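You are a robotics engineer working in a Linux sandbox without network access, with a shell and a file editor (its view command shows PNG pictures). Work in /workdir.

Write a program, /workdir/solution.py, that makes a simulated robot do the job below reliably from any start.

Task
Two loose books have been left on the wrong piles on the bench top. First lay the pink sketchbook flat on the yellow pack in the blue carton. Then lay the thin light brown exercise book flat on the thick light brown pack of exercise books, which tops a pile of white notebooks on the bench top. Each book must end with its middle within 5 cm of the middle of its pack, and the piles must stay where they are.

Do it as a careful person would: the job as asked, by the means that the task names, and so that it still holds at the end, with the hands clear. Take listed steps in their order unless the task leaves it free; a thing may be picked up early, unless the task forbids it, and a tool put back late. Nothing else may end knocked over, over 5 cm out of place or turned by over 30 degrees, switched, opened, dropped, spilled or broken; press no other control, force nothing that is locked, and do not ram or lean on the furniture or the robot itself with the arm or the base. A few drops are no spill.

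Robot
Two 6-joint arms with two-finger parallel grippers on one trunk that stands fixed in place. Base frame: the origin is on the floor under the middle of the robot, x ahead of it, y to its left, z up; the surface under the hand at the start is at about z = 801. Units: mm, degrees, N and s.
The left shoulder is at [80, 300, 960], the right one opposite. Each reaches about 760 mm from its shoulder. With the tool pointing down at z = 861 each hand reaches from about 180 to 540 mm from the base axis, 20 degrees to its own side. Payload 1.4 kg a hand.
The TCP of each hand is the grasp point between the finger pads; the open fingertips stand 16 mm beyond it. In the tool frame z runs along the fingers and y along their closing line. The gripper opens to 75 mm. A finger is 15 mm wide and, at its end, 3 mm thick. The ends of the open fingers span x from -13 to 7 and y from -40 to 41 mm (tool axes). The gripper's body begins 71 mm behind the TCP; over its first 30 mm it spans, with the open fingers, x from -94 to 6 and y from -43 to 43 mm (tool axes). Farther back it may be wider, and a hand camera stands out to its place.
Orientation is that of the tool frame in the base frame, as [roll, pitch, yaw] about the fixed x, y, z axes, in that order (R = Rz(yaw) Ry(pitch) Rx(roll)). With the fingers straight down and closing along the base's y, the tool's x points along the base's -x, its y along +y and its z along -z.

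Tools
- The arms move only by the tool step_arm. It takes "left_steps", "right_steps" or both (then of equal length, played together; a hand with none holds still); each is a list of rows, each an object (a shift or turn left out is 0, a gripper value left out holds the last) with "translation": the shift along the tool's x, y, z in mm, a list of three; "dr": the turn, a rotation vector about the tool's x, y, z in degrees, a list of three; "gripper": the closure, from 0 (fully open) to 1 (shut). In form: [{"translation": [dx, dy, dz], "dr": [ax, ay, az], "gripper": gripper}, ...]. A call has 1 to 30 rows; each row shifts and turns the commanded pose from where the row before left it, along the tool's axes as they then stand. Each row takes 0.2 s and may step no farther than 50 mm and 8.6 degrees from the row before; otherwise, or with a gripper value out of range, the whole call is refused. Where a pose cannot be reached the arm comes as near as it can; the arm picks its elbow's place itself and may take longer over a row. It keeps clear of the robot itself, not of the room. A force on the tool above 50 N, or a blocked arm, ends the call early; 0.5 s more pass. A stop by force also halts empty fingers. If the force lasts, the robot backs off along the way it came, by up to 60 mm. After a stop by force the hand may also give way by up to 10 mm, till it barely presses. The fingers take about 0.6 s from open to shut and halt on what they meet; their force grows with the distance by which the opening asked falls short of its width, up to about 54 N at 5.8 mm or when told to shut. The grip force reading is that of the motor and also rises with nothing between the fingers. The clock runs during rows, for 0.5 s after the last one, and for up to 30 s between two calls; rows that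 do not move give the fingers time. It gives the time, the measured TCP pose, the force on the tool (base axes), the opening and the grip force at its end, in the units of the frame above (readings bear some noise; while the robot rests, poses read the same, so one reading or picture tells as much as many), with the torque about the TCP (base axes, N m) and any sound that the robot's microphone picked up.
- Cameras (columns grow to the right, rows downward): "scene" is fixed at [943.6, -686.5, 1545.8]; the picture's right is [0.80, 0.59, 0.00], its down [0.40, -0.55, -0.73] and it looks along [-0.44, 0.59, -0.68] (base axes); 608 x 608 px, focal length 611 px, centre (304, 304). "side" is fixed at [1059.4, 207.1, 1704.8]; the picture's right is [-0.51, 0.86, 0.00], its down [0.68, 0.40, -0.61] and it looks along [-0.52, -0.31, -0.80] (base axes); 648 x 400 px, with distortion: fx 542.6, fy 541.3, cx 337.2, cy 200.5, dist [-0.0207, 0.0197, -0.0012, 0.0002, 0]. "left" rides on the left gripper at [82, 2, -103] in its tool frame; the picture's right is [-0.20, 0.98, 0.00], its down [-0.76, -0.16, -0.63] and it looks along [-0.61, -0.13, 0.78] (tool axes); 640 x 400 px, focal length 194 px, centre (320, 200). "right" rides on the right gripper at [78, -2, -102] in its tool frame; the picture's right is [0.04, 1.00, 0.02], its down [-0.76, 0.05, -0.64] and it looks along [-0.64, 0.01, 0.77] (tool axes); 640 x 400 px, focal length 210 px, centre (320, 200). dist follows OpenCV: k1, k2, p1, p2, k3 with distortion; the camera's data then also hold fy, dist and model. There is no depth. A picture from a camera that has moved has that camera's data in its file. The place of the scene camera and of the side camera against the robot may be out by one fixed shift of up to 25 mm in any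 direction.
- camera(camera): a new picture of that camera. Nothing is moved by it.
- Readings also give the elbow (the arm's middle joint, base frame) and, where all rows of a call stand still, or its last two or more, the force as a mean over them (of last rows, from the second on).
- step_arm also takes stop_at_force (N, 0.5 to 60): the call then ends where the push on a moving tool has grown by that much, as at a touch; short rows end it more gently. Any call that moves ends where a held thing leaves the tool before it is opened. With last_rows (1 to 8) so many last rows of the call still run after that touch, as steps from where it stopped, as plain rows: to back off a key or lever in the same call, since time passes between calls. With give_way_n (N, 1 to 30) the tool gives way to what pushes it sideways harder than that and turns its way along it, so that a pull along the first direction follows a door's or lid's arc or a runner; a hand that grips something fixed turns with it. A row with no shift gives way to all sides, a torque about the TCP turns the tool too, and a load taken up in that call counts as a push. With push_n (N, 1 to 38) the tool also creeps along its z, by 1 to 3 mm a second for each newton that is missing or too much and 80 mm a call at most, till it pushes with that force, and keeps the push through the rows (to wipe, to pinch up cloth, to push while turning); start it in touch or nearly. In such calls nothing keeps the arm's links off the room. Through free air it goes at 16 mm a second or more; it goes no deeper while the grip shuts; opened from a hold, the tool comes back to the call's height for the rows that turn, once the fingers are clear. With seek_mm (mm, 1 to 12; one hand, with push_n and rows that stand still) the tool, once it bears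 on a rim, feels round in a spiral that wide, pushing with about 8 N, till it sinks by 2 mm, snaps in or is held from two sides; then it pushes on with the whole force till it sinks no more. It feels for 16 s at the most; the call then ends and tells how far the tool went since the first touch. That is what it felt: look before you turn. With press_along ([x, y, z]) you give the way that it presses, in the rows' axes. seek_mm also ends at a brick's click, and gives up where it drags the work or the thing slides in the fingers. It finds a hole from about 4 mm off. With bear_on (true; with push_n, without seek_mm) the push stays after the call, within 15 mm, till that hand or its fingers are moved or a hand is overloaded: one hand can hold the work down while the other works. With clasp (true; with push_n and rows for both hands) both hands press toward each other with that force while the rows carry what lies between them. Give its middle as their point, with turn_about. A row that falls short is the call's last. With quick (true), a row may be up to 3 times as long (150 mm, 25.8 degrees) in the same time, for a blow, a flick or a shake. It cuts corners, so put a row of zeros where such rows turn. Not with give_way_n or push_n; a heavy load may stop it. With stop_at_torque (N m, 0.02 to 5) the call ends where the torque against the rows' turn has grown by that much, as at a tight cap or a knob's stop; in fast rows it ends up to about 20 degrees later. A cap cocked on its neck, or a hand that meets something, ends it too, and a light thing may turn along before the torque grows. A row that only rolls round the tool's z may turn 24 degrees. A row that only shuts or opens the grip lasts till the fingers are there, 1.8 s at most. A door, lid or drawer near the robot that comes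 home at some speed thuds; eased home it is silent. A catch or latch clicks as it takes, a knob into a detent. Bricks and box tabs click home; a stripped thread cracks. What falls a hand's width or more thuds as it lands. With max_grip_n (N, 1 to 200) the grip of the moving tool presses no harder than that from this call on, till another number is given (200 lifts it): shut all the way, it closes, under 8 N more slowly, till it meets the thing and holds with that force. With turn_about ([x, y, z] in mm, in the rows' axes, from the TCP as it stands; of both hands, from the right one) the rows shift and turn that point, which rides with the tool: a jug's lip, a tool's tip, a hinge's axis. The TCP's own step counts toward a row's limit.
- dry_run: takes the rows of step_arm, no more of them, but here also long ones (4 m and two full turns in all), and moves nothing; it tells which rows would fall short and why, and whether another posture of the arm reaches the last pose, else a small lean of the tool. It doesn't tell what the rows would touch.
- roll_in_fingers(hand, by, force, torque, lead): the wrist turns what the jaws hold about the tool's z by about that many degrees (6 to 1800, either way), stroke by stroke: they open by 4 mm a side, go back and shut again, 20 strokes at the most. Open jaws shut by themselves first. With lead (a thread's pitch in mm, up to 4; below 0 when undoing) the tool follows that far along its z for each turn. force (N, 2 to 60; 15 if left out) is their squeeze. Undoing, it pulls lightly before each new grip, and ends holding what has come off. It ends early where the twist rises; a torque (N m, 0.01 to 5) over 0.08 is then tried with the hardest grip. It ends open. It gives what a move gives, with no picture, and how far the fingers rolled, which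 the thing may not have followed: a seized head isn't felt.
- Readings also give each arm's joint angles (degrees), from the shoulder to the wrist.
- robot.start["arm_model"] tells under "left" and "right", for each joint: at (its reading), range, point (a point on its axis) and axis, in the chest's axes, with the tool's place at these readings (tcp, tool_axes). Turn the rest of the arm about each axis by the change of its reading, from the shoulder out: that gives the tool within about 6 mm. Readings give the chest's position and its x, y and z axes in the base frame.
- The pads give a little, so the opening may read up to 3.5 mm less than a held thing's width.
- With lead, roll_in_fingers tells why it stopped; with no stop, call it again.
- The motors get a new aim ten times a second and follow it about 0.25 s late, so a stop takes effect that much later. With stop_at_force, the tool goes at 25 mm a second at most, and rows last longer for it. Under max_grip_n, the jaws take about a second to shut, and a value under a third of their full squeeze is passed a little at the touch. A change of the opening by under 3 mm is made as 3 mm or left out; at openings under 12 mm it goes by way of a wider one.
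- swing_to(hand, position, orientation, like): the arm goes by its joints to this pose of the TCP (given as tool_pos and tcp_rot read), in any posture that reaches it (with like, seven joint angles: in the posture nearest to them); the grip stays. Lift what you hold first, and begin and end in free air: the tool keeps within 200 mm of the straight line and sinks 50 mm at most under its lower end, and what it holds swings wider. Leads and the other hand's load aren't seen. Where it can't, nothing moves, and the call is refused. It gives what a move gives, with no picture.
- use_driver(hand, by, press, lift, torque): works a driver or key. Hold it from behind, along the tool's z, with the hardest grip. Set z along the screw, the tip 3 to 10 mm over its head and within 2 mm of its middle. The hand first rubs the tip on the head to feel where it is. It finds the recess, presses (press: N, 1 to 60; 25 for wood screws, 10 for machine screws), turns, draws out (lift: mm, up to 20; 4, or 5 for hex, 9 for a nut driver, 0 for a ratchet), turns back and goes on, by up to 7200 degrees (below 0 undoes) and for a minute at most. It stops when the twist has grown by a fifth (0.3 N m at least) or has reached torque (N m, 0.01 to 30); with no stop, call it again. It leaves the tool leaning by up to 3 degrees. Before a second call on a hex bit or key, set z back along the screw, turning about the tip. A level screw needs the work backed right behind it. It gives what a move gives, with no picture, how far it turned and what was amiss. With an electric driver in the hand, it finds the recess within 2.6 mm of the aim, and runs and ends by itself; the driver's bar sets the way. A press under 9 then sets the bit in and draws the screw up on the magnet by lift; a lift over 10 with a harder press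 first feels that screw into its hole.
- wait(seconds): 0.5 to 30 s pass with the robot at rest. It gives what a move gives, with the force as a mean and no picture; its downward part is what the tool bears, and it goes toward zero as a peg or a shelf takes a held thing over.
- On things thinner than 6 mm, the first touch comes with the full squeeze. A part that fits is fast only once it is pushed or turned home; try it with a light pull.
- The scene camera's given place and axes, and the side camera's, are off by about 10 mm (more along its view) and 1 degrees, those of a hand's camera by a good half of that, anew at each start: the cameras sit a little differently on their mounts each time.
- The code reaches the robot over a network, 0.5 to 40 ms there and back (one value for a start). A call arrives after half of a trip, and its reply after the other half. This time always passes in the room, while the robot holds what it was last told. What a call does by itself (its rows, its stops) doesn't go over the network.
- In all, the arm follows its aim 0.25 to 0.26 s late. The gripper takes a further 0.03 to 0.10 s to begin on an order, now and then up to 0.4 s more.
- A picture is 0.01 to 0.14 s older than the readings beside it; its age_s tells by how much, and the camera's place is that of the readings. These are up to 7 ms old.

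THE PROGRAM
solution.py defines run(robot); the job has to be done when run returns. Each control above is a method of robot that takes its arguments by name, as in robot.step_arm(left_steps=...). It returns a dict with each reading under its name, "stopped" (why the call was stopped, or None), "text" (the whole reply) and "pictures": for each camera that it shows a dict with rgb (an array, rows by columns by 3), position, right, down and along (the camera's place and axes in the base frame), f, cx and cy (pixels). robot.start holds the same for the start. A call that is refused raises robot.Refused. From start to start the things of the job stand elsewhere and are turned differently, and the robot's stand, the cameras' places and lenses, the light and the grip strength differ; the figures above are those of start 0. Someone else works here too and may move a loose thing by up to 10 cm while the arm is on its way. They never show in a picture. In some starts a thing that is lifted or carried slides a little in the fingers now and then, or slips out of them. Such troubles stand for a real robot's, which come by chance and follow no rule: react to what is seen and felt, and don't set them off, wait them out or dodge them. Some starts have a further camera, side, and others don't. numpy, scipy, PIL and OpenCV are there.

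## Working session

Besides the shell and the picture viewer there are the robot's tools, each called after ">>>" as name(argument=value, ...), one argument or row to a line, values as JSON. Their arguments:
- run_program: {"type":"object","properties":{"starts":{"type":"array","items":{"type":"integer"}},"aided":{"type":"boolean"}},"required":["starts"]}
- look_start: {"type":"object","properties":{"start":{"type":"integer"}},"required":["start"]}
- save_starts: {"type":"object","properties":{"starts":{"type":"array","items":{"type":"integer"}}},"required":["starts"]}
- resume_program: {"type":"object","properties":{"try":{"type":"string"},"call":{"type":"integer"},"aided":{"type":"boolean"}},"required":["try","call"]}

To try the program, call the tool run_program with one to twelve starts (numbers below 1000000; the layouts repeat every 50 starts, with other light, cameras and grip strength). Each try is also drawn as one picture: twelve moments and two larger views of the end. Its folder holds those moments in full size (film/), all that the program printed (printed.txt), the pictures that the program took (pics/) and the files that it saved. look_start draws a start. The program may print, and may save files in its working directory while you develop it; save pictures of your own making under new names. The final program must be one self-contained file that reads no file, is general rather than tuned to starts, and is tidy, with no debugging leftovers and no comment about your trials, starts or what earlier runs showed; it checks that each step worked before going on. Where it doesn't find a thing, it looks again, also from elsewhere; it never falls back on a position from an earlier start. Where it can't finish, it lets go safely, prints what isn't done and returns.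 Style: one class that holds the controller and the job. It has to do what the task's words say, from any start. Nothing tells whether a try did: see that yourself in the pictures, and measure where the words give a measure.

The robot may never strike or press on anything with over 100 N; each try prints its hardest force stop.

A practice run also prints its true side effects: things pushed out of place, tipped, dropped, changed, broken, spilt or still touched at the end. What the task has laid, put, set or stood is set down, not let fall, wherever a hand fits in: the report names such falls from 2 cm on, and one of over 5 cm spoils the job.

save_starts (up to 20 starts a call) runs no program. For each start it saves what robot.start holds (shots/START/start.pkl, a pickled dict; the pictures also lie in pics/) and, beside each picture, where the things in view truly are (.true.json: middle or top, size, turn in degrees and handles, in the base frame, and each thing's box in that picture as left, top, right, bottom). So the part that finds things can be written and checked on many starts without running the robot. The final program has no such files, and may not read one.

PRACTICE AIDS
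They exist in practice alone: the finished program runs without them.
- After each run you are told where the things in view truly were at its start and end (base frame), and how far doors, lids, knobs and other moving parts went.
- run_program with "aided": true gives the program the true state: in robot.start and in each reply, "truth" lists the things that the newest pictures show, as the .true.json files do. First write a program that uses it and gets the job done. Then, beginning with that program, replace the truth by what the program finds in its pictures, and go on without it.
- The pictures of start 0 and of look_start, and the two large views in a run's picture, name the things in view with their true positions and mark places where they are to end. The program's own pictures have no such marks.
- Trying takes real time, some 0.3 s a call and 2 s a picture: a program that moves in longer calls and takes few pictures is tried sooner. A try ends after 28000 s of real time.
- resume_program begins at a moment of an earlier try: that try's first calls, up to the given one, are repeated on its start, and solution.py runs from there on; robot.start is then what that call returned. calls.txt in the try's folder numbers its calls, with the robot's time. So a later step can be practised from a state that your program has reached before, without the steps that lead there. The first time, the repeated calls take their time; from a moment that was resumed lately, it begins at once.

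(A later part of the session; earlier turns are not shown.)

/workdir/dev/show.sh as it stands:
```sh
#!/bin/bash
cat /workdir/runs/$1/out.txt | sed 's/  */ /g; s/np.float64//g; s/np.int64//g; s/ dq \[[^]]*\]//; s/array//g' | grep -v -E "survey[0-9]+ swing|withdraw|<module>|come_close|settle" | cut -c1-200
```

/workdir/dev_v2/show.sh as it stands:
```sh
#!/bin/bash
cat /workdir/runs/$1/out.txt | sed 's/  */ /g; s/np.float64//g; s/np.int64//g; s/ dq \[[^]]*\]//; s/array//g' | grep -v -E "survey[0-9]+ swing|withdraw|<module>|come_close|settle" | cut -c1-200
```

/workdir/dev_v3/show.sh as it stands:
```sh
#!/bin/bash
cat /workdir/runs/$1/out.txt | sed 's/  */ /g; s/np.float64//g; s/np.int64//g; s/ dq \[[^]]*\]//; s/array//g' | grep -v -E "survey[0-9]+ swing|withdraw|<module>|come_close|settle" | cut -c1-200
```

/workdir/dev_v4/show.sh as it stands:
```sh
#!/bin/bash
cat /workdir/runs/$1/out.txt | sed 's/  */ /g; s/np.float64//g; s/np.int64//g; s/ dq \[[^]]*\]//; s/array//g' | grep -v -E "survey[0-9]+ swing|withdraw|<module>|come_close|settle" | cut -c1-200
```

>>> run_program(
  starts=[304,1436,2538,3621,4727,5818,6937,7014,8135,9223,10334,11416],
)

```text
start 304: the program ran to its end; ended at 91 s after 66 calls; force stops 0; side effects: none; picture: runs/022_start304/film.png
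truly, at the start (base frame, mm): sketchbook middle [665.0, 64.0, 905.0], turned -35.0 degrees; small notebook pack of five middle [601.0, 344.0, 923.0], turned -98.0 degrees; exercise book middle [639.0, -197.0, 893.0], turned -93.0 degrees; exercise book pack of six middle [684.0, 106.0, 880.0], turned -35.0 degrees; small notebook pack of five middle [601.0, 344.0, 889.0], turned -99.0 degrees; small notebook pack of five middle [604.0, 344.0, 851.0], turned -98.0 degrees; display carton middle [600.0, 350.0, 844.0], turned -93.0 degrees; small notebook pack of five middle [684.0, -199.0, 875.0], turned -93.0 degrees; small notebook pack of five middle [605.0, 351.0, 813.0], turned 78.0 degrees; notebook pack of five middle [704.0, -200.0, 843.0], turned -93.0 degrees; notebook pack of five middle [704.0, -200.0, 808.0], turned -93.0 degrees; rubber stamp middle [686.0, -470.0, 829.0], turned -113.0 degrees; marker pen middle [782.0, -414.0, 799.0], turned -122.0 degrees
truly, at the end (base frame, mm): sketchbook middle [589.0, 330.0, 942.0], turned -16.0 degrees; small notebook pack of five middle [601.0, 344.0, 923.0], turned -98.0 degrees; exercise book middle [654.0, 110.0, 903.0], turned -92.0 degrees; exercise book pack of six middle [684.0, 106.0, 880.0], turned -35.0 degrees
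truly, parts that move: bench basket front left wheel turns from 0 (shut) to 360 (open) degrees: 0 at the start, 0 to 0 on the way, 0 at the end; bench basket pull handle turns from 0 (shut) to 140 (open) degrees: -0 at the start, -0 to -0 on the way, -0 at the end; bench basket front handle turns from 0 (shut) to 92 (open) degrees: -0 at the start, -0 to -0 on the way, -0 at the end
pinch:sk lay:sk pinch:ex lay:ex [17, 30]

start 1436: the program ran to its end; ended at 91 s after 69 calls; force stops 0; side effects: none; picture: runs/022_start1436/film.png
truly, at the start (base frame, mm): sketchbook middle [753.0, 10.0, 906.0], turned -151.0 degrees; small notebook pack of five middle [642.0, 258.0, 924.0], turned -87.0 degrees; exercise book middle [757.0, -271.0, 894.0], turned -86.0 degrees; exercise book pack of six middle [782.0, -25.0, 882.0], turned -151.0 degrees; small notebook pack of five middle [642.0, 258.0, 890.0], turned -88.0 degrees; small notebook pack of five middle [645.0, 258.0, 852.0], turned -87.0 degrees; small notebook pack of five middle [644.0, 269.0, 814.0], turned 93.0 degrees; display carton middle [655.0, 268.0, 846.0], turned -86.0 degrees; bench basket pull handle middle [719.0, 468.0, 1017.0], turned to -0.0 degrees (shut 0.0, open 140.0); small notebook pack of five middle [802.0, -268.0, 877.0], turned -86.0 degrees; notebook pack of five middle [822.0, -267.0, 844.0], turned -86.0 degrees; notebook pack of five middle [822.0, -267.0, 809.0], turned -86.0 degrees; bench basket front left wheel middle [833.0, 328.0, 823.0], turned to 0.0 degrees (shut 0.0, open 360.0)
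truly, at the end (base frame, mm): sketchbook middle [618.0, 255.0, 944.0], turned -132.0 degrees; small notebook pack of five middle [642.0, 258.0, 924.0], turned -87.0 degrees; exercise book middle [771.0, -34.0, 904.0], turned -73.0 degrees; exercise book pack of six middle [782.0, -25.0, 882.0], turned -151.0 degrees
truly, parts that move: bench basket pull handle turns from 0 (shut) to 140 (open) degrees: -0 at the start, -0 to -0 on the way, -0 at the end; bench basket front left wheel turns from 0 (shut) to 360 (open) degrees: 0 at the start, 0 to 0 on the way, 0 at the end; bench basket front handle turns from 0 (shut) to 92 (open) degrees: -0 at the start, -0 to -0 on the way, -0 at the end; scanner power switch turns from -9 (shut) to 9 (open) degrees: 9 at the start, 9 to 9 on the way, 9 at the end
pinch:sk lay:sk pinch:ex lay:ex [23, 14]

start 2538: the program ran to its end; ended at 128 s after 87 calls; force stops 0; side effects: none; picture: runs/022_start2538/film.png
truly, at the start (base frame, mm): sketchbook middle [682.0, 28.0, 917.0], turned 90.0 degrees; small notebook pack of five middle [573.0, 289.0, 935.0], turned 91.0 degrees; exercise book middle [607.0, -259.0, 905.0], turned -93.0 degrees; exercise book pack of six middle [637.0, 19.0, 892.0], turned 90.0 degrees; small notebook pack of five middle [652.0, -261.0, 887.0], turned -93.0 degrees; small notebook pack of five middle [564.0, 288.0, 825.0], turned 90.0 degrees; small notebook pack of five middle [570.0, 289.0, 863.0], turned 91.0 degrees; small notebook pack of five middle [573.0, 289.0, 901.0], turned 90.0 degrees; display carton middle [569.0, 288.0, 853.0], turned -93.0 degrees; notebook pack of five middle [672.0, -262.0, 855.0], turned -93.0 degrees; notebook pack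 of five middle [672.0, -262.0, 820.0], turned -93.0 degrees; rubber stamp middle [611.0, -510.0, 841.0], turned -97.0 degrees; marker pen middle [699.0, -545.0, 811.0], turned -75.0 degrees; bench basket pull handle middle [656.0, 479.0, 1028.0], turned to -0.0 degrees (shut 0.0, open 140.0); notebook pack of five middle [697.0, 15.0, 855.0], turned -4.0 degrees; notebook pack of five middle [697.0, 15.0, 820.0], turned -4.0 degrees
truly, at the end (base frame, mm): sketchbook middle [567.0, 278.0, 954.0], turned 127.0 degrees; small notebook pack of five middle [573.0, 289.0, 934.0], turned 91.0 degrees; exercise book middle [639.0, -10.0, 914.0], turned -43.0 degrees; exercise book pack of six middle [638.0, 20.0, 892.0], turned 89.0 degrees
truly, parts that move: bench basket pull handle turns from 0 (shut) to 140 (open) degrees: -0 at the start, -0 to -0 on the way, -0 at the end; bench basket front left wheel turns from 0 (shut) to 360 (open) degrees: 0 at the start, 0 to 0 on the way, 0 at the end; bench basket front handle turns from 0 (shut) to 92 (open) degrees: -0 at the start, -0 to -0 on the way, -0 at the end
push:sk pinch:sk lay:sk pinch:ex lay:ex [14, 29]

start 3621: the program ran to its end; ended at 111 s after 57 calls; force stops 0; side effects: booklet was dropped, not set down; sketchbook was let fall 12 cm into its place; picture: runs/022_start3621/film.png
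truly, at the start (base frame, mm): sketchbook middle [656.0, -24.0, 920.0], turned 102.0 degrees; small notebook pack of five middle [549.0, 210.0, 938.0], turned -91.0 degrees; exercise book middle [603.0, -331.0, 908.0], turned -91.0 degrees; exercise book pack of six middle [614.0, -42.0, 895.0], turned 102.0 degrees; small notebook pack of five middle [648.0, -332.0, 890.0], turned -91.0 degrees; small notebook pack of five middle [540.0, 217.0, 828.0], turned 94.0 degrees; small notebook pack of five middle [549.0, 210.0, 904.0], turned -93.0 degrees; small notebook pack of five middle [552.0, 209.0, 866.0], turned -92.0 degrees; display carton middle [551.0, 216.0, 856.0], turned -91.0 degrees; notebook pack of five middle [668.0, -332.0, 858.0], turned -91.0 degrees; notebook pack of five middle [668.0, -332.0, 823.0], turned -91.0 degrees; bench basket pull handle middle [633.0, 409.0, 1031.0], turned to -0.0 degrees (shut 0.0, open 140.0); notebook pack of five middle [676.0, -44.0, 858.0], turned -1.0 degrees; notebook pack of five middle [676.0, -44.0, 823.0], turned -1.0 degrees; rubber stamp middle [669.0, -623.0, 844.0], turned -44.0 degrees; bench basket front left wheel middle [734.0, 258.0, 836.0], turned to 0.0 degrees (shut 0.0, open 360.0)
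truly, at the end (base frame, mm): sketchbook middle [907.0, -19.0, 810.0], turned 89.0 degrees; small notebook pack of five middle [549.0, 210.0, 938.0], turned -91.0 degrees; exercise book middle [601.0, -331.0, 908.0], turned -90.0 degrees; exercise book pack of six middle [614.0, -43.0, 895.0], turned 102.0 degrees
truly, parts that move: bench basket pull handle turns from 0 (shut) to 140 (open) degrees: -0 at the start, -0 to -0 on the way, -0 at the end; bench basket front left wheel turns from 0 (shut) to 360 (open) degrees: 0 at the start, 0 to 0 on the way, 0 at the end; bench basket front handle turns from 0 (shut) to 92 (open) degrees: -0 at the start, -0 to -0 on the way, -0 at the end
push:sk pinch:sk [None, None]

start 4727: the program ran to its end; ended at 135 s after 96 calls; force stops 0; side effects: none; picture: runs/022_start4727/film.png
truly, at the start (base frame, mm): sketchbook middle [668.0, 142.0, 915.0], turned 86.0 degrees; small notebook pack of five middle [596.0, 396.0, 933.0], turned -96.0 degrees; exercise book middle [599.0, -138.0, 903.0], turned -97.0 degrees; exercise book pack of six middle [622.0, 137.0, 890.0], turned 86.0 degrees; rubber stamp middle [557.0, -422.0, 839.0], turned -151.0 degrees; small notebook pack of five middle [643.0, -143.0, 885.0], turned -97.0 degrees; small notebook pack of five middle [596.0, 396.0, 899.0], turned -98.0 degrees; notebook pack of five middle [663.0, -146.0, 853.0], turned -97.0 degrees; small notebook pack of five middle [598.0, 396.0, 861.0], turned -96.0 degrees; notebook pack of five middle [663.0, -146.0, 818.0], turned -97.0 degrees; small notebook pack of five middle [594.0, 408.0, 823.0], turned 76.0 degrees; display carton middle [598.0, 411.0, 854.0], turned -97.0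 degrees; marker pen middle [753.0, -367.0, 809.0], turned -136.0 degrees; ink pad middle [691.0, -567.0, 808.0], turned -97.0 degrees; notebook pack of five middle [684.0, 143.0, 853.0], turned 13.0 degrees; notebook pack of five middle [684.0, 143.0, 818.0], turned 13.0 degrees
truly, at the end (base frame, mm): sketchbook middle [587.0, 380.0, 952.0], turned 119.0 degrees; small notebook pack of five middle [596.0, 396.0, 933.0], turned -96.0 degrees; exercise book middle [620.0, 138.0, 913.0], turned -78.0 degrees; exercise book pack of six middle [622.0, 136.0, 890.0], turned 86.0 degrees
truly, parts that move: bench basket front left wheel turns from 0 (shut) to 360 (open) degrees: 0 at the start, 0 to 0 on the way, 0 at the end; bench basket pull handle turns from 0 (shut) to 140 (open) degrees: -0 at the start, -0 to -0 on the way, -0 at the end; bench basket front handle turns from 0 (shut) to 92 (open) degrees: -0 at the start, -0 to -0 on the way, -0 at the end
push:sk pinch:sk lay:sk pinch:ex lay:ex [17, 1]

start 5818: the program ran to its end; ended at 136 s after 91 calls; force stops 0; side effects: none; picture: runs/022_start5818/film.png
truly, at the start (base frame, mm): sketchbook middle [707.0, 62.0, 918.0], turned 170.0 degrees; small notebook pack of five middle [663.0, 306.0, 936.0], turned -95.0 degrees; exercise book middle [655.0, -245.0, 906.0], turned -97.0 degrees; exercise book pack of six middle [708.0, 16.0, 893.0], turned 170.0 degrees; display carton middle [654.0, 303.0, 854.0], turned -97.0 degrees; small notebook pack of five middle [663.0, 306.0, 902.0], turned -96.0 degrees; small notebook pack of five middle [665.0, 306.0, 864.0], turned -95.0 degrees; small notebook pack of five middle [699.0, -251.0, 888.0], turned -97.0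 degrees; rubber stamp middle [604.0, -527.0, 842.0], turned -148.0 degrees; notebook pack of five middle [719.0, -253.0, 856.0], turned -97.0 degrees; notebook pack of five middle [719.0, -253.0, 821.0], turned -97.0 degrees; bench basket pull handle middle [754.0, 488.0, 1029.0], turned to -0.0 degrees (shut 0.0, open 140.0); marker pen middle [789.0, -461.0, 812.0], turned -50.0 degrees; notebook pack of five middle [743.0, 32.0, 856.0], turned -8.0 degrees; notebook pack of five middle [743.0, 32.0, 821.0], turned -8.0 degrees
truly, at the end (base frame, mm): sketchbook middle [662.0, 296.0, 955.0], turned -160.0 degrees; small notebook pack of five middle [663.0, 306.0, 935.0], turned -95.0 degrees; exercise book middle [698.0, 19.0, 916.0], turned -97.0 degrees; exercise book pack of six middle [708.0, 16.0, 893.0], turned 170.0 degrees
truly, parts that move: bench basket pull handle turns from 0 (shut) to 140 (open) degrees: -0 at the start, -0 to -0 on the way, -0 at the end; bench basket front left wheel turns from 0 (shut) to 360 (open) degrees: 0 at the start, 0 to 0 on the way, 0 at the end; bench basket front handle turns from 0 (shut) to 92 (open) degrees: -0 at the start, -0 to -0 on the way, -0 at the end
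push:sk pinch:sk lay:sk pinch:ex lay:ex [10, 12]

start 6937: the program ran to its end; ended at 133 s after 93 calls; force stops 0; side effects: none; picture: runs/022_start6937/film.png
truly, at the start (base frame, mm): sketchbook middle [699.0, 114.0, 917.0], turned 136.0 degrees; small notebook pack of five middle [582.0, 367.0, 936.0], turned -89.0 degrees; exercise book middle [665.0, -192.0, 906.0], turned -89.0 degrees; exercise book pack of six middle [674.0, 76.0, 893.0], turned 136.0 degrees; small notebook pack of five middle [577.0, 359.0, 826.0], turned 88.0 degrees; small notebook pack of five middle [582.0, 367.0, 902.0], turned -90.0 degrees; small notebook pack of five middle [585.0, 366.0, 864.0], turned -89.0 degrees; display carton middle [587.0, 352.0, 857.0], turned -89.0 degrees; rubber stamp middle [690.0, -446.0, 842.0], turned -125.0 degrees; small notebook pack of five middle [710.0, -191.0, 888.0], turned -89.0 degrees; notebook pack of five middle [730.0, -190.0, 855.0], turned -89.0 degrees; notebook pack of five middle [730.0, -190.0, 820.0], turned -89.0 degrees
truly, at the end (base frame, mm): sketchbook middle [557.0, 367.0, 955.0], turned 130.0 degrees; small notebook pack of five middle [582.0, 367.0, 935.0], turned -89.0 degrees; exercise book middle [655.0, 94.0, 915.0], turned -89.0 degrees; exercise book pack of six middle [674.0, 76.0, 893.0], turned 136.0 degrees
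truly, parts that move: bench basket pull handle turns from 0 (shut) to 140 (open) degrees: -0 at the start, -0 to -0 on the way, -0 at the end; bench basket front left wheel turns from 0 (shut) to 360 (open) degrees: 0 at the start, 0 to 0 on the way, 0 at the end; bench basket front handle turns from 0 (shut) to 92 (open) degrees: -0 at the start, -0 to -0 on the way, -0 at the end
push:sk pinch:sk lay:sk pinch:ex lay:ex [23, 27]

start 7014: the program ran to its end; ended at 129 s after 87 calls; force stops 0; side effects: none; picture: runs/022_start7014/film.png
truly, at the start (base frame, mm): sketchbook middle [688.0, 199.0, 917.0], turned 118.0 degrees; small notebook pack of five middle [544.0, 440.0, 935.0], turned -91.0 degrees; exercise book middle [679.0, -94.0, 905.0], turned -83.0 degrees; exercise book pack of six middle [652.0, 171.0, 893.0], turned 118.0 degrees; small notebook pack of five middle [544.0, 440.0, 901.0], turned -92.0 degrees; small notebook pack of five middle [536.0, 443.0, 825.0], turned 93.0 degrees; small notebook pack of five middle [547.0, 440.0, 863.0], turned -91.0 degrees; display carton middle [549.0, 440.0, 855.0], turned -83.0 degrees; rubber stamp middle [777.0, -351.0, 842.0], turned -79.0 degrees; small notebook pack of five middle [723.0, -88.0, 888.0], turned -83.0 degrees; notebook pack of five middle [743.0, -86.0, 855.0], turned -83.0 degrees; notebook pack of five middle [700.0, 190.0, 855.0], turned -11.0 degrees; notebook pack of five middle [743.0, -86.0, 820.0], turned -83.0 degrees; notebook pack of five middle [700.0, 190.0, 820.0], turned -11.0 degrees
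truly, at the end (base frame, mm): sketchbook middle [521.0, 442.0, 955.0], turned 116.0 degrees; small notebook pack of five middle [544.0, 440.0, 935.0], turned -91.0 degrees; exercise book middle [620.0, 161.0, 915.0], turned -32.0 degrees; exercise book pack of six middle [652.0, 171.0, 893.0], turned 118.0 degrees; small notebook pack of five middle [544.0, 440.0, 901.0], turned -92.0 degrees; small notebook pack of five middle [547.0, 440.0, 863.0], turned -91.0 degrees; small notebook pack of five middle [536.0, 443.0, 825.0], turned 93.0 degrees
truly, parts that move: bench basket front left wheel turns from 0 (shut) to 360 (open) degrees: 0 at the start, 0 to 0 on the way, 0 at the end; bench basket pull handle turns from 0 (shut) to 140 (open) degrees: -0 at the start, -0 to -0 on the way, -0 at the end; bench basket front handle turns from 0 (shut) to 92 (open) degrees: -0 at the start, -0 to -0 on the way, -0 at the end
push:sk pinch:sk lay:sk pinch:ex lay:ex [21, 31]

start 8135: the program ran to its end; ended at 132 s after 91 calls; force stops 0; side effects: none; picture: runs/022_start8135/film.png
truly, at the start (base frame, mm): sketchbook middle [706.0, 25.0, 915.0], turned 106.0 degrees; small notebook pack of five middle [633.0, 303.0, 933.0], turned -95.0 degrees; exercise book middle [637.0, -248.0, 903.0], turned -97.0 degrees; exercise book pack of six middle [665.0, 4.0, 890.0], turned 106.0 degrees; small notebook pack of five middle [633.0, 303.0, 899.0], turned -96.0 degrees; small notebook pack of five middle [636.0, 302.0, 861.0], turned -95.0 degrees; small notebook pack of five middle [630.0, 309.0, 823.0], turned 84.0 degrees; display carton middle [636.0, 301.0, 852.0], turned -97.0 degrees; small notebook pack of five middle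 [682.0, -253.0, 885.0], turned -97.0 degrees; notebook pack of five middle [702.0, -255.0, 853.0], turned -97.0 degrees; notebook pack of five middle [702.0, -255.0, 818.0], turned -97.0 degrees; rubber stamp middle [613.0, -535.0, 839.0], turned -145.0 degrees; bench basket pull handle middle [735.0, 486.0, 1026.0], turned to -0.0 degrees (shut 0.0, open 140.0); marker pen middle [763.0, -468.0, 809.0], turned -65.0 degrees; bench basket front left wheel middle [822.0, 327.0, 831.0], turned to 0.0 degrees (shut 0.0, open 360.0); notebook pack of five middle [723.0, 15.0, 853.0], turned -18.0 degrees
truly, at the end (base frame, mm): sketchbook middle [631.0, 313.0, 952.0], turned 54.0 degrees; small notebook pack of five middle [633.0, 303.0, 933.0], turned -95.0 degrees; exercise book middle [657.0, 30.0, 913.0], turned -95.0 degrees; exercise book pack of six middle [665.0, 4.0, 890.0], turned 106.0 degrees
truly, parts that move: bench basket pull handle turns from 0 (shut) to 140 (open) degrees: -0 at the start, -0 to -0 on the way, -0 at the end; bench basket front left wheel turns from 0 (shut) to 360 (open) degrees: 0 at the start, 0 to 0 on the way, 0 at the end; bench basket front handle turns from 0 (shut) to 92 (open) degrees: -0 at the start, -0 to -0 on the way, -0 at the end; bench basket front right wheel turns from 0 (shut) to 360 (open) degrees: 0 at the start, 0 to 0 on the way, 0 at the end
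push:sk pinch:sk lay:sk pinch:ex lay:ex [11, 28]

start 9223: the program ran to its end; ended at 137 s after 90 calls; force stops 0; side effects: none; picture: runs/022_start9223/film.png
truly, at the start (base frame, mm): sketchbook middle [705.0, 59.0, 919.0], turned 92.0 degrees; small notebook pack of five middle [607.0, 306.0, 937.0], turned -97.0 degrees; exercise book middle [632.0, -235.0, 907.0], turned -93.0 degrees; exercise book pack of six middle [660.0, 49.0, 894.0], turned 92.0 degrees; small notebook pack of five middle [677.0, -238.0, 889.0], turned -93.0 degrees; display carton middle [597.0, 312.0, 858.0], turned -93.0 degrees; small notebook pack of five middle [601.0, 313.0, 827.0], turned 79.0 degrees; small notebook pack of five middle [607.0, 306.0, 903.0], turned -99.0 degrees; small notebook pack of five middle [610.0, 305.0, 865.0], turned -98.0 degrees; notebook pack of five middle [697.0, -239.0, 857.0], turned -93.0 degrees; notebook pack of five middle [697.0, -239.0, 822.0], turned -93.0 degrees; rubber stamp middle [613.0, -563.0, 843.0], turned -146.0 degrees; marker pen middle [738.0, -471.0, 814.0], turned -55.0 degrees
truly, at the end (base frame, mm): sketchbook middle [598.0, 291.0, 957.0], turned 98.0 degrees; small notebook pack of five middle [607.0, 306.0, 937.0], turned -97.0 degrees; exercise book middle [636.0, 47.0, 917.0], turned -64.0 degrees; exercise book pack of six middle [660.0, 48.0, 894.0], turned 92.0 degrees
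truly, parts that move: bench basket pull handle turns from 0 (shut) to 140 (open) degrees: -0 at the start, -0 to -0 on the way, -0 at the end; bench basket front left wheel turns from 0 (shut) to 360 (open) degrees: 0 at the start, 0 to 0 on the way, 0 at the end; bench basket front handle turns from 0 (shut) to 92 (open) degrees: -0 at the start, -0 to -0 on the way, -0 at the end
push:sk pinch:sk lay:sk pinch:ex lay:ex [16, 23]

start 10334: the program ran to its end; ended at 93 s after 67 calls; force stops 0; side effects: none; picture: runs/022_start10334/film.png
truly, at the start (base frame, mm): sketchbook middle [625.0, 50.0, 917.0], turned -58.0 degrees; small notebook pack of five middle [573.0, 348.0, 935.0], turned -87.0 degrees; exercise book middle [640.0, -206.0, 905.0], turned -90.0 degrees; exercise book pack of six middle [658.0, 82.0, 893.0], turned -58.0 degrees; small notebook pack of five middle [573.0, 348.0, 901.0], turned -89.0 degrees; display carton middle [573.0, 339.0, 857.0], turned -90.0 degrees; small notebook pack of five middle [576.0, 348.0, 863.0], turned -88.0 degrees; small notebook pack of five middle [570.0, 354.0, 825.0], turned 92.0 degrees; small notebook pack of five middle [685.0, -206.0, 888.0], turned -90.0 degrees; notebook pack of five middle [705.0, -206.0, 855.0], turned -90.0 degrees; notebook pack of five middle [705.0, -206.0, 820.0], turned -90.0 degrees; rubber stamp middle [699.0, -434.0, 842.0], turned -92.0 degrees; bench basket pull handle middle [650.0, 534.0, 1028.0], turned to -0.0 degrees (shut 0.0, open 140.0); notebook pack of five middle [694.0, 82.0, 855.0], turned 13.0 degrees
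truly, at the end (base frame, mm): sketchbook middle [564.0, 335.0, 955.0], turned -51.0 degrees; small notebook pack of five middle [573.0, 348.0, 935.0], turned -87.0 degrees; exercise book middle [642.0, 112.0, 915.0], turned -73.0 degrees; exercise book pack of six middle [658.0, 82.0, 893.0], turned -58.0 degrees
truly, parts that move: bench basket pull handle turns from 0 (shut) to 140 (open) degrees: -0 at the start, -0 to -0 on the way, -0 at the end; bench basket front left wheel turns from 0 (shut) to 360 (open) degrees: 0 at the start, 0 to 0 on the way, 0 at the end; bench basket front handle turns from 0 (shut) to 92 (open) degrees: -0 at the start, -0 to -0 on the way, -0 at the end
pinch:sk lay:sk pinch:ex lay:ex [14, 33]

start 11416: the program ran to its end; ended at 122 s after 84 calls; force stops 0; side effects: none; picture: runs/022_start11416/film.png
truly, at the start (base frame, mm): sketchbook middle [715.0, -71.0, 905.0], turned 57.0 degrees; small notebook pack of five middle [571.0, 182.0, 923.0], turned -83.0 degrees; exercise book middle [685.0, -351.0, 893.0], turned -86.0 degrees; exercise book pack of six middle [672.0, -54.0, 880.0], turned 57.0 degrees; small notebook pack of five middle [571.0, 182.0, 889.0], turned -84.0 degrees; small notebook pack of five middle [574.0, 183.0, 851.0], turned -83.0 degrees; small notebook pack of five middle [576.0, 187.0, 813.0], turned 92.0 degrees; display carton middle [581.0, 188.0, 841.0], turned -86.0 degrees; small notebook pack of five middle [730.0, -348.0, 875.0], turned -86.0 degrees; notebook pack of five middle [750.0, -347.0, 843.0], turned -86.0 degrees; notebook pack of five middle [750.0, -347.0, 808.0], turned -86.0 degrees; bench basket pull handle middle [644.0, 388.0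, 1016.0], turned to -0.0 degrees (shut 0.0, open 140.0); notebook pack of five middle [723.0, -56.0, 843.0], turned 16.0 degrees; notebook pack of five middle [719.0, -52.0, 808.0], turned 15.0 degrees; rubber stamp middle [719.0, -595.0, 829.0], turned -102.0 degrees
truly, at the end (base frame, mm): sketchbook middle [561.0, 169.0, 942.0], turned 120.0 degrees; small notebook pack of five middle [571.0, 182.0, 923.0], turned -83.0 degrees; exercise book middle [667.0, -68.0, 903.0], turned -67.0 degrees; exercise book pack of six middle [672.0, -54.0, 880.0], turned 57.0 degrees
truly, parts that move: bench basket pull handle turns from 0 (shut) to 140 (open) degrees: -0 at the start, -0 to -0 on the way, -0 at the end; bench basket front handle turns from 0 (shut) to 92 (open) degrees: -0 at the start, -0 to -0 on the way, -0 at the end; bench basket front left wheel turns from 0 (shut) to 360 (open) degrees: 0 at the start, 0 to 0 on the way, 0 at the end; scanner power switch turns from -9 (shut) to 9 (open) degrees: 9 at the start, 9 to 9 on the way, 9 at the end
push:sk pinch:sk lay:sk pinch:ex lay:ex [14, 15]
```

```bash
cd /workdir/dev; ./show.sh 022_start3621 | head -40
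```

```text
UPDATE 14 ['scene', 'side', 'left', 'right'] sk[658 -22 924 102]1.0 ex[ 605 -330 909 89]1.0 ye[549 211 950 89]0.9 bl[ 650 -332 903 89]0.4 br[615 -41 914 102]0.3 [-1.4 0.9 -4.3 -1.3 1.5 -2. ]
ACT push sketchbook ('right', ([ 10.8, -51.9, -0. ]), ([556.3, 14.7, 934.7]), 12, 36, ([673.5, -46.8, 923.6]), 110)
 #15 reach_out759 swing754 r tip [ 527.1 13.1 1007.8] err [ 0.1 4.2 -0. ] gap 63.0
UPDATE 21 ['scene', 'side', 'right'] sk[658 -22 926 102]1.0 ex[ 605 -331 912 89]1.0 ye[548 211 953 89]0.9 bl[ 650 -332 905 89]0.4 br[615 -42 916 102]0.3 [ 0.8 0.7 -5.9 -1.6 1.5 -1. ]
 #22 push1014 move725 r tip [569.8 20.3 966.6] err [-0.2 2.7 1.7] gap 63.0
 #23 push1015 move725 r tip [568.3 18.7 944.3] err [-1.6 1.2 -1.4] gap 63.0
 #24 push1017 move725 r tip [570.5 18.5 931.7] err [0.5 1. 1.8] gap 63.0
 #25 put_right1128 push1018 r tip [570.8 18.5 930. ] err [0.8 0.9 0.1] gap 63.0
 #26 push1019 move725 r tip [581.4 -42.1 930.2] err [ 0.5 -7.3 0.3] gap 63.0
 #27 put_right1128 push1020 r tip [580.4 -36.9 931.9] err [-0.4 -2.6 2. ] gap 63.0
 #28 push1021 move725 r tip [579.9 -24.5 963.9] err [ 1.3 -0.5 -0.9] gap 63.0
UPDATE 36 ['scene', 'side', 'right'] sk[674 -55 926 111]1.0 ex[ 605 -331 912 89]1.0 ye[548 211 953 89]0.9 bl[ 651 -333 906 89]0.4 br[616 -43 916 102]0.5 [-1.7 1.6 -1.5 -1.4 1.6 -1.6]
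PLAN sketchbook {'cost': (103.7), 'promise': (79.0), 'hand': 'right', 'spot': ([-60.7, 76.8]), 'angle': (260), 'pitch': (38), 'roll': (90)}
ACT pinch sketchbook 
 #37 reach_out759 swing754 r tip [ 594.2 -139.8 967.8] err [1.9 0.1 1.4] gap 72.0
UPDATE 43 ['scene', 'side', 'right'] sk[673 -55 927 111]1.0 ex[ 605 -332 913 89]0.9 ye[548 210 954 89]0.9 bl[ 650 -333 906 89]0.4 br[615 -43 917 102]0.5 [ 2.8 0.1 -3.2 0.2 2.5 -0.3]
 #44 pinch1058 move725 r tip [ 601.3 -143.2 920.2] err [-2.3 -0.3 -3.8] gap 72.0
 #47 pinch1058 move725 r tip [ 644.7 -134.3 925.7] err [-0.3 0.4 1.6] gap 72.0
 #48 pinch1060 move725 r tip [ 660.8 -131.8 1040.9] err [ 0.4 -0.1 4.8] gap 0.0
 #49 pinch1061 grip730 r tip [ 660.8 -131.6 1041. ] err [0.4 0.1 4.9] gap 0.0
 #50 let_go1045 move725 r tip [ 643.8 -134. 923.3] err [-1.1 0.7 -0.7] gap 72.2
 #51 let_go1048 move725 r tip [ 602. -142.4 921.7] err [-1.6 0.3 -2.3] gap 72.2
UPDATE 59 ['scene', 'side', 'right'] sk[694 -61 926 104]0.2 ex[ 603 -331 913 90]1.0 ye[547 211 954 89]0.9 bl[ 651 -333 906 89]0.4 br[615 -43 917 102]0.6 [-2.1 -0.1 -0.6 -1.4 1.5 -1.9]
UPDATE 69 ['scene', 'side', 'left', 'right'] ex[ 603 -331 913 90]1.0 ye[548 211 954 89]0.9 bl[ 651 -333 906 89]0.4 br[615 -43 917 102]0.9 sk[910 -17 816 89]1.0 [ 0.2 -0.9 -1.7 -2.3 1.1 -1.6]
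The hands cannot get at the sketchbook.
Not done: the sketchbook does not lie flat on the middle of the yellow pack.
Not done: the exercise book does not lie flat on the middle of the brown pack.
```

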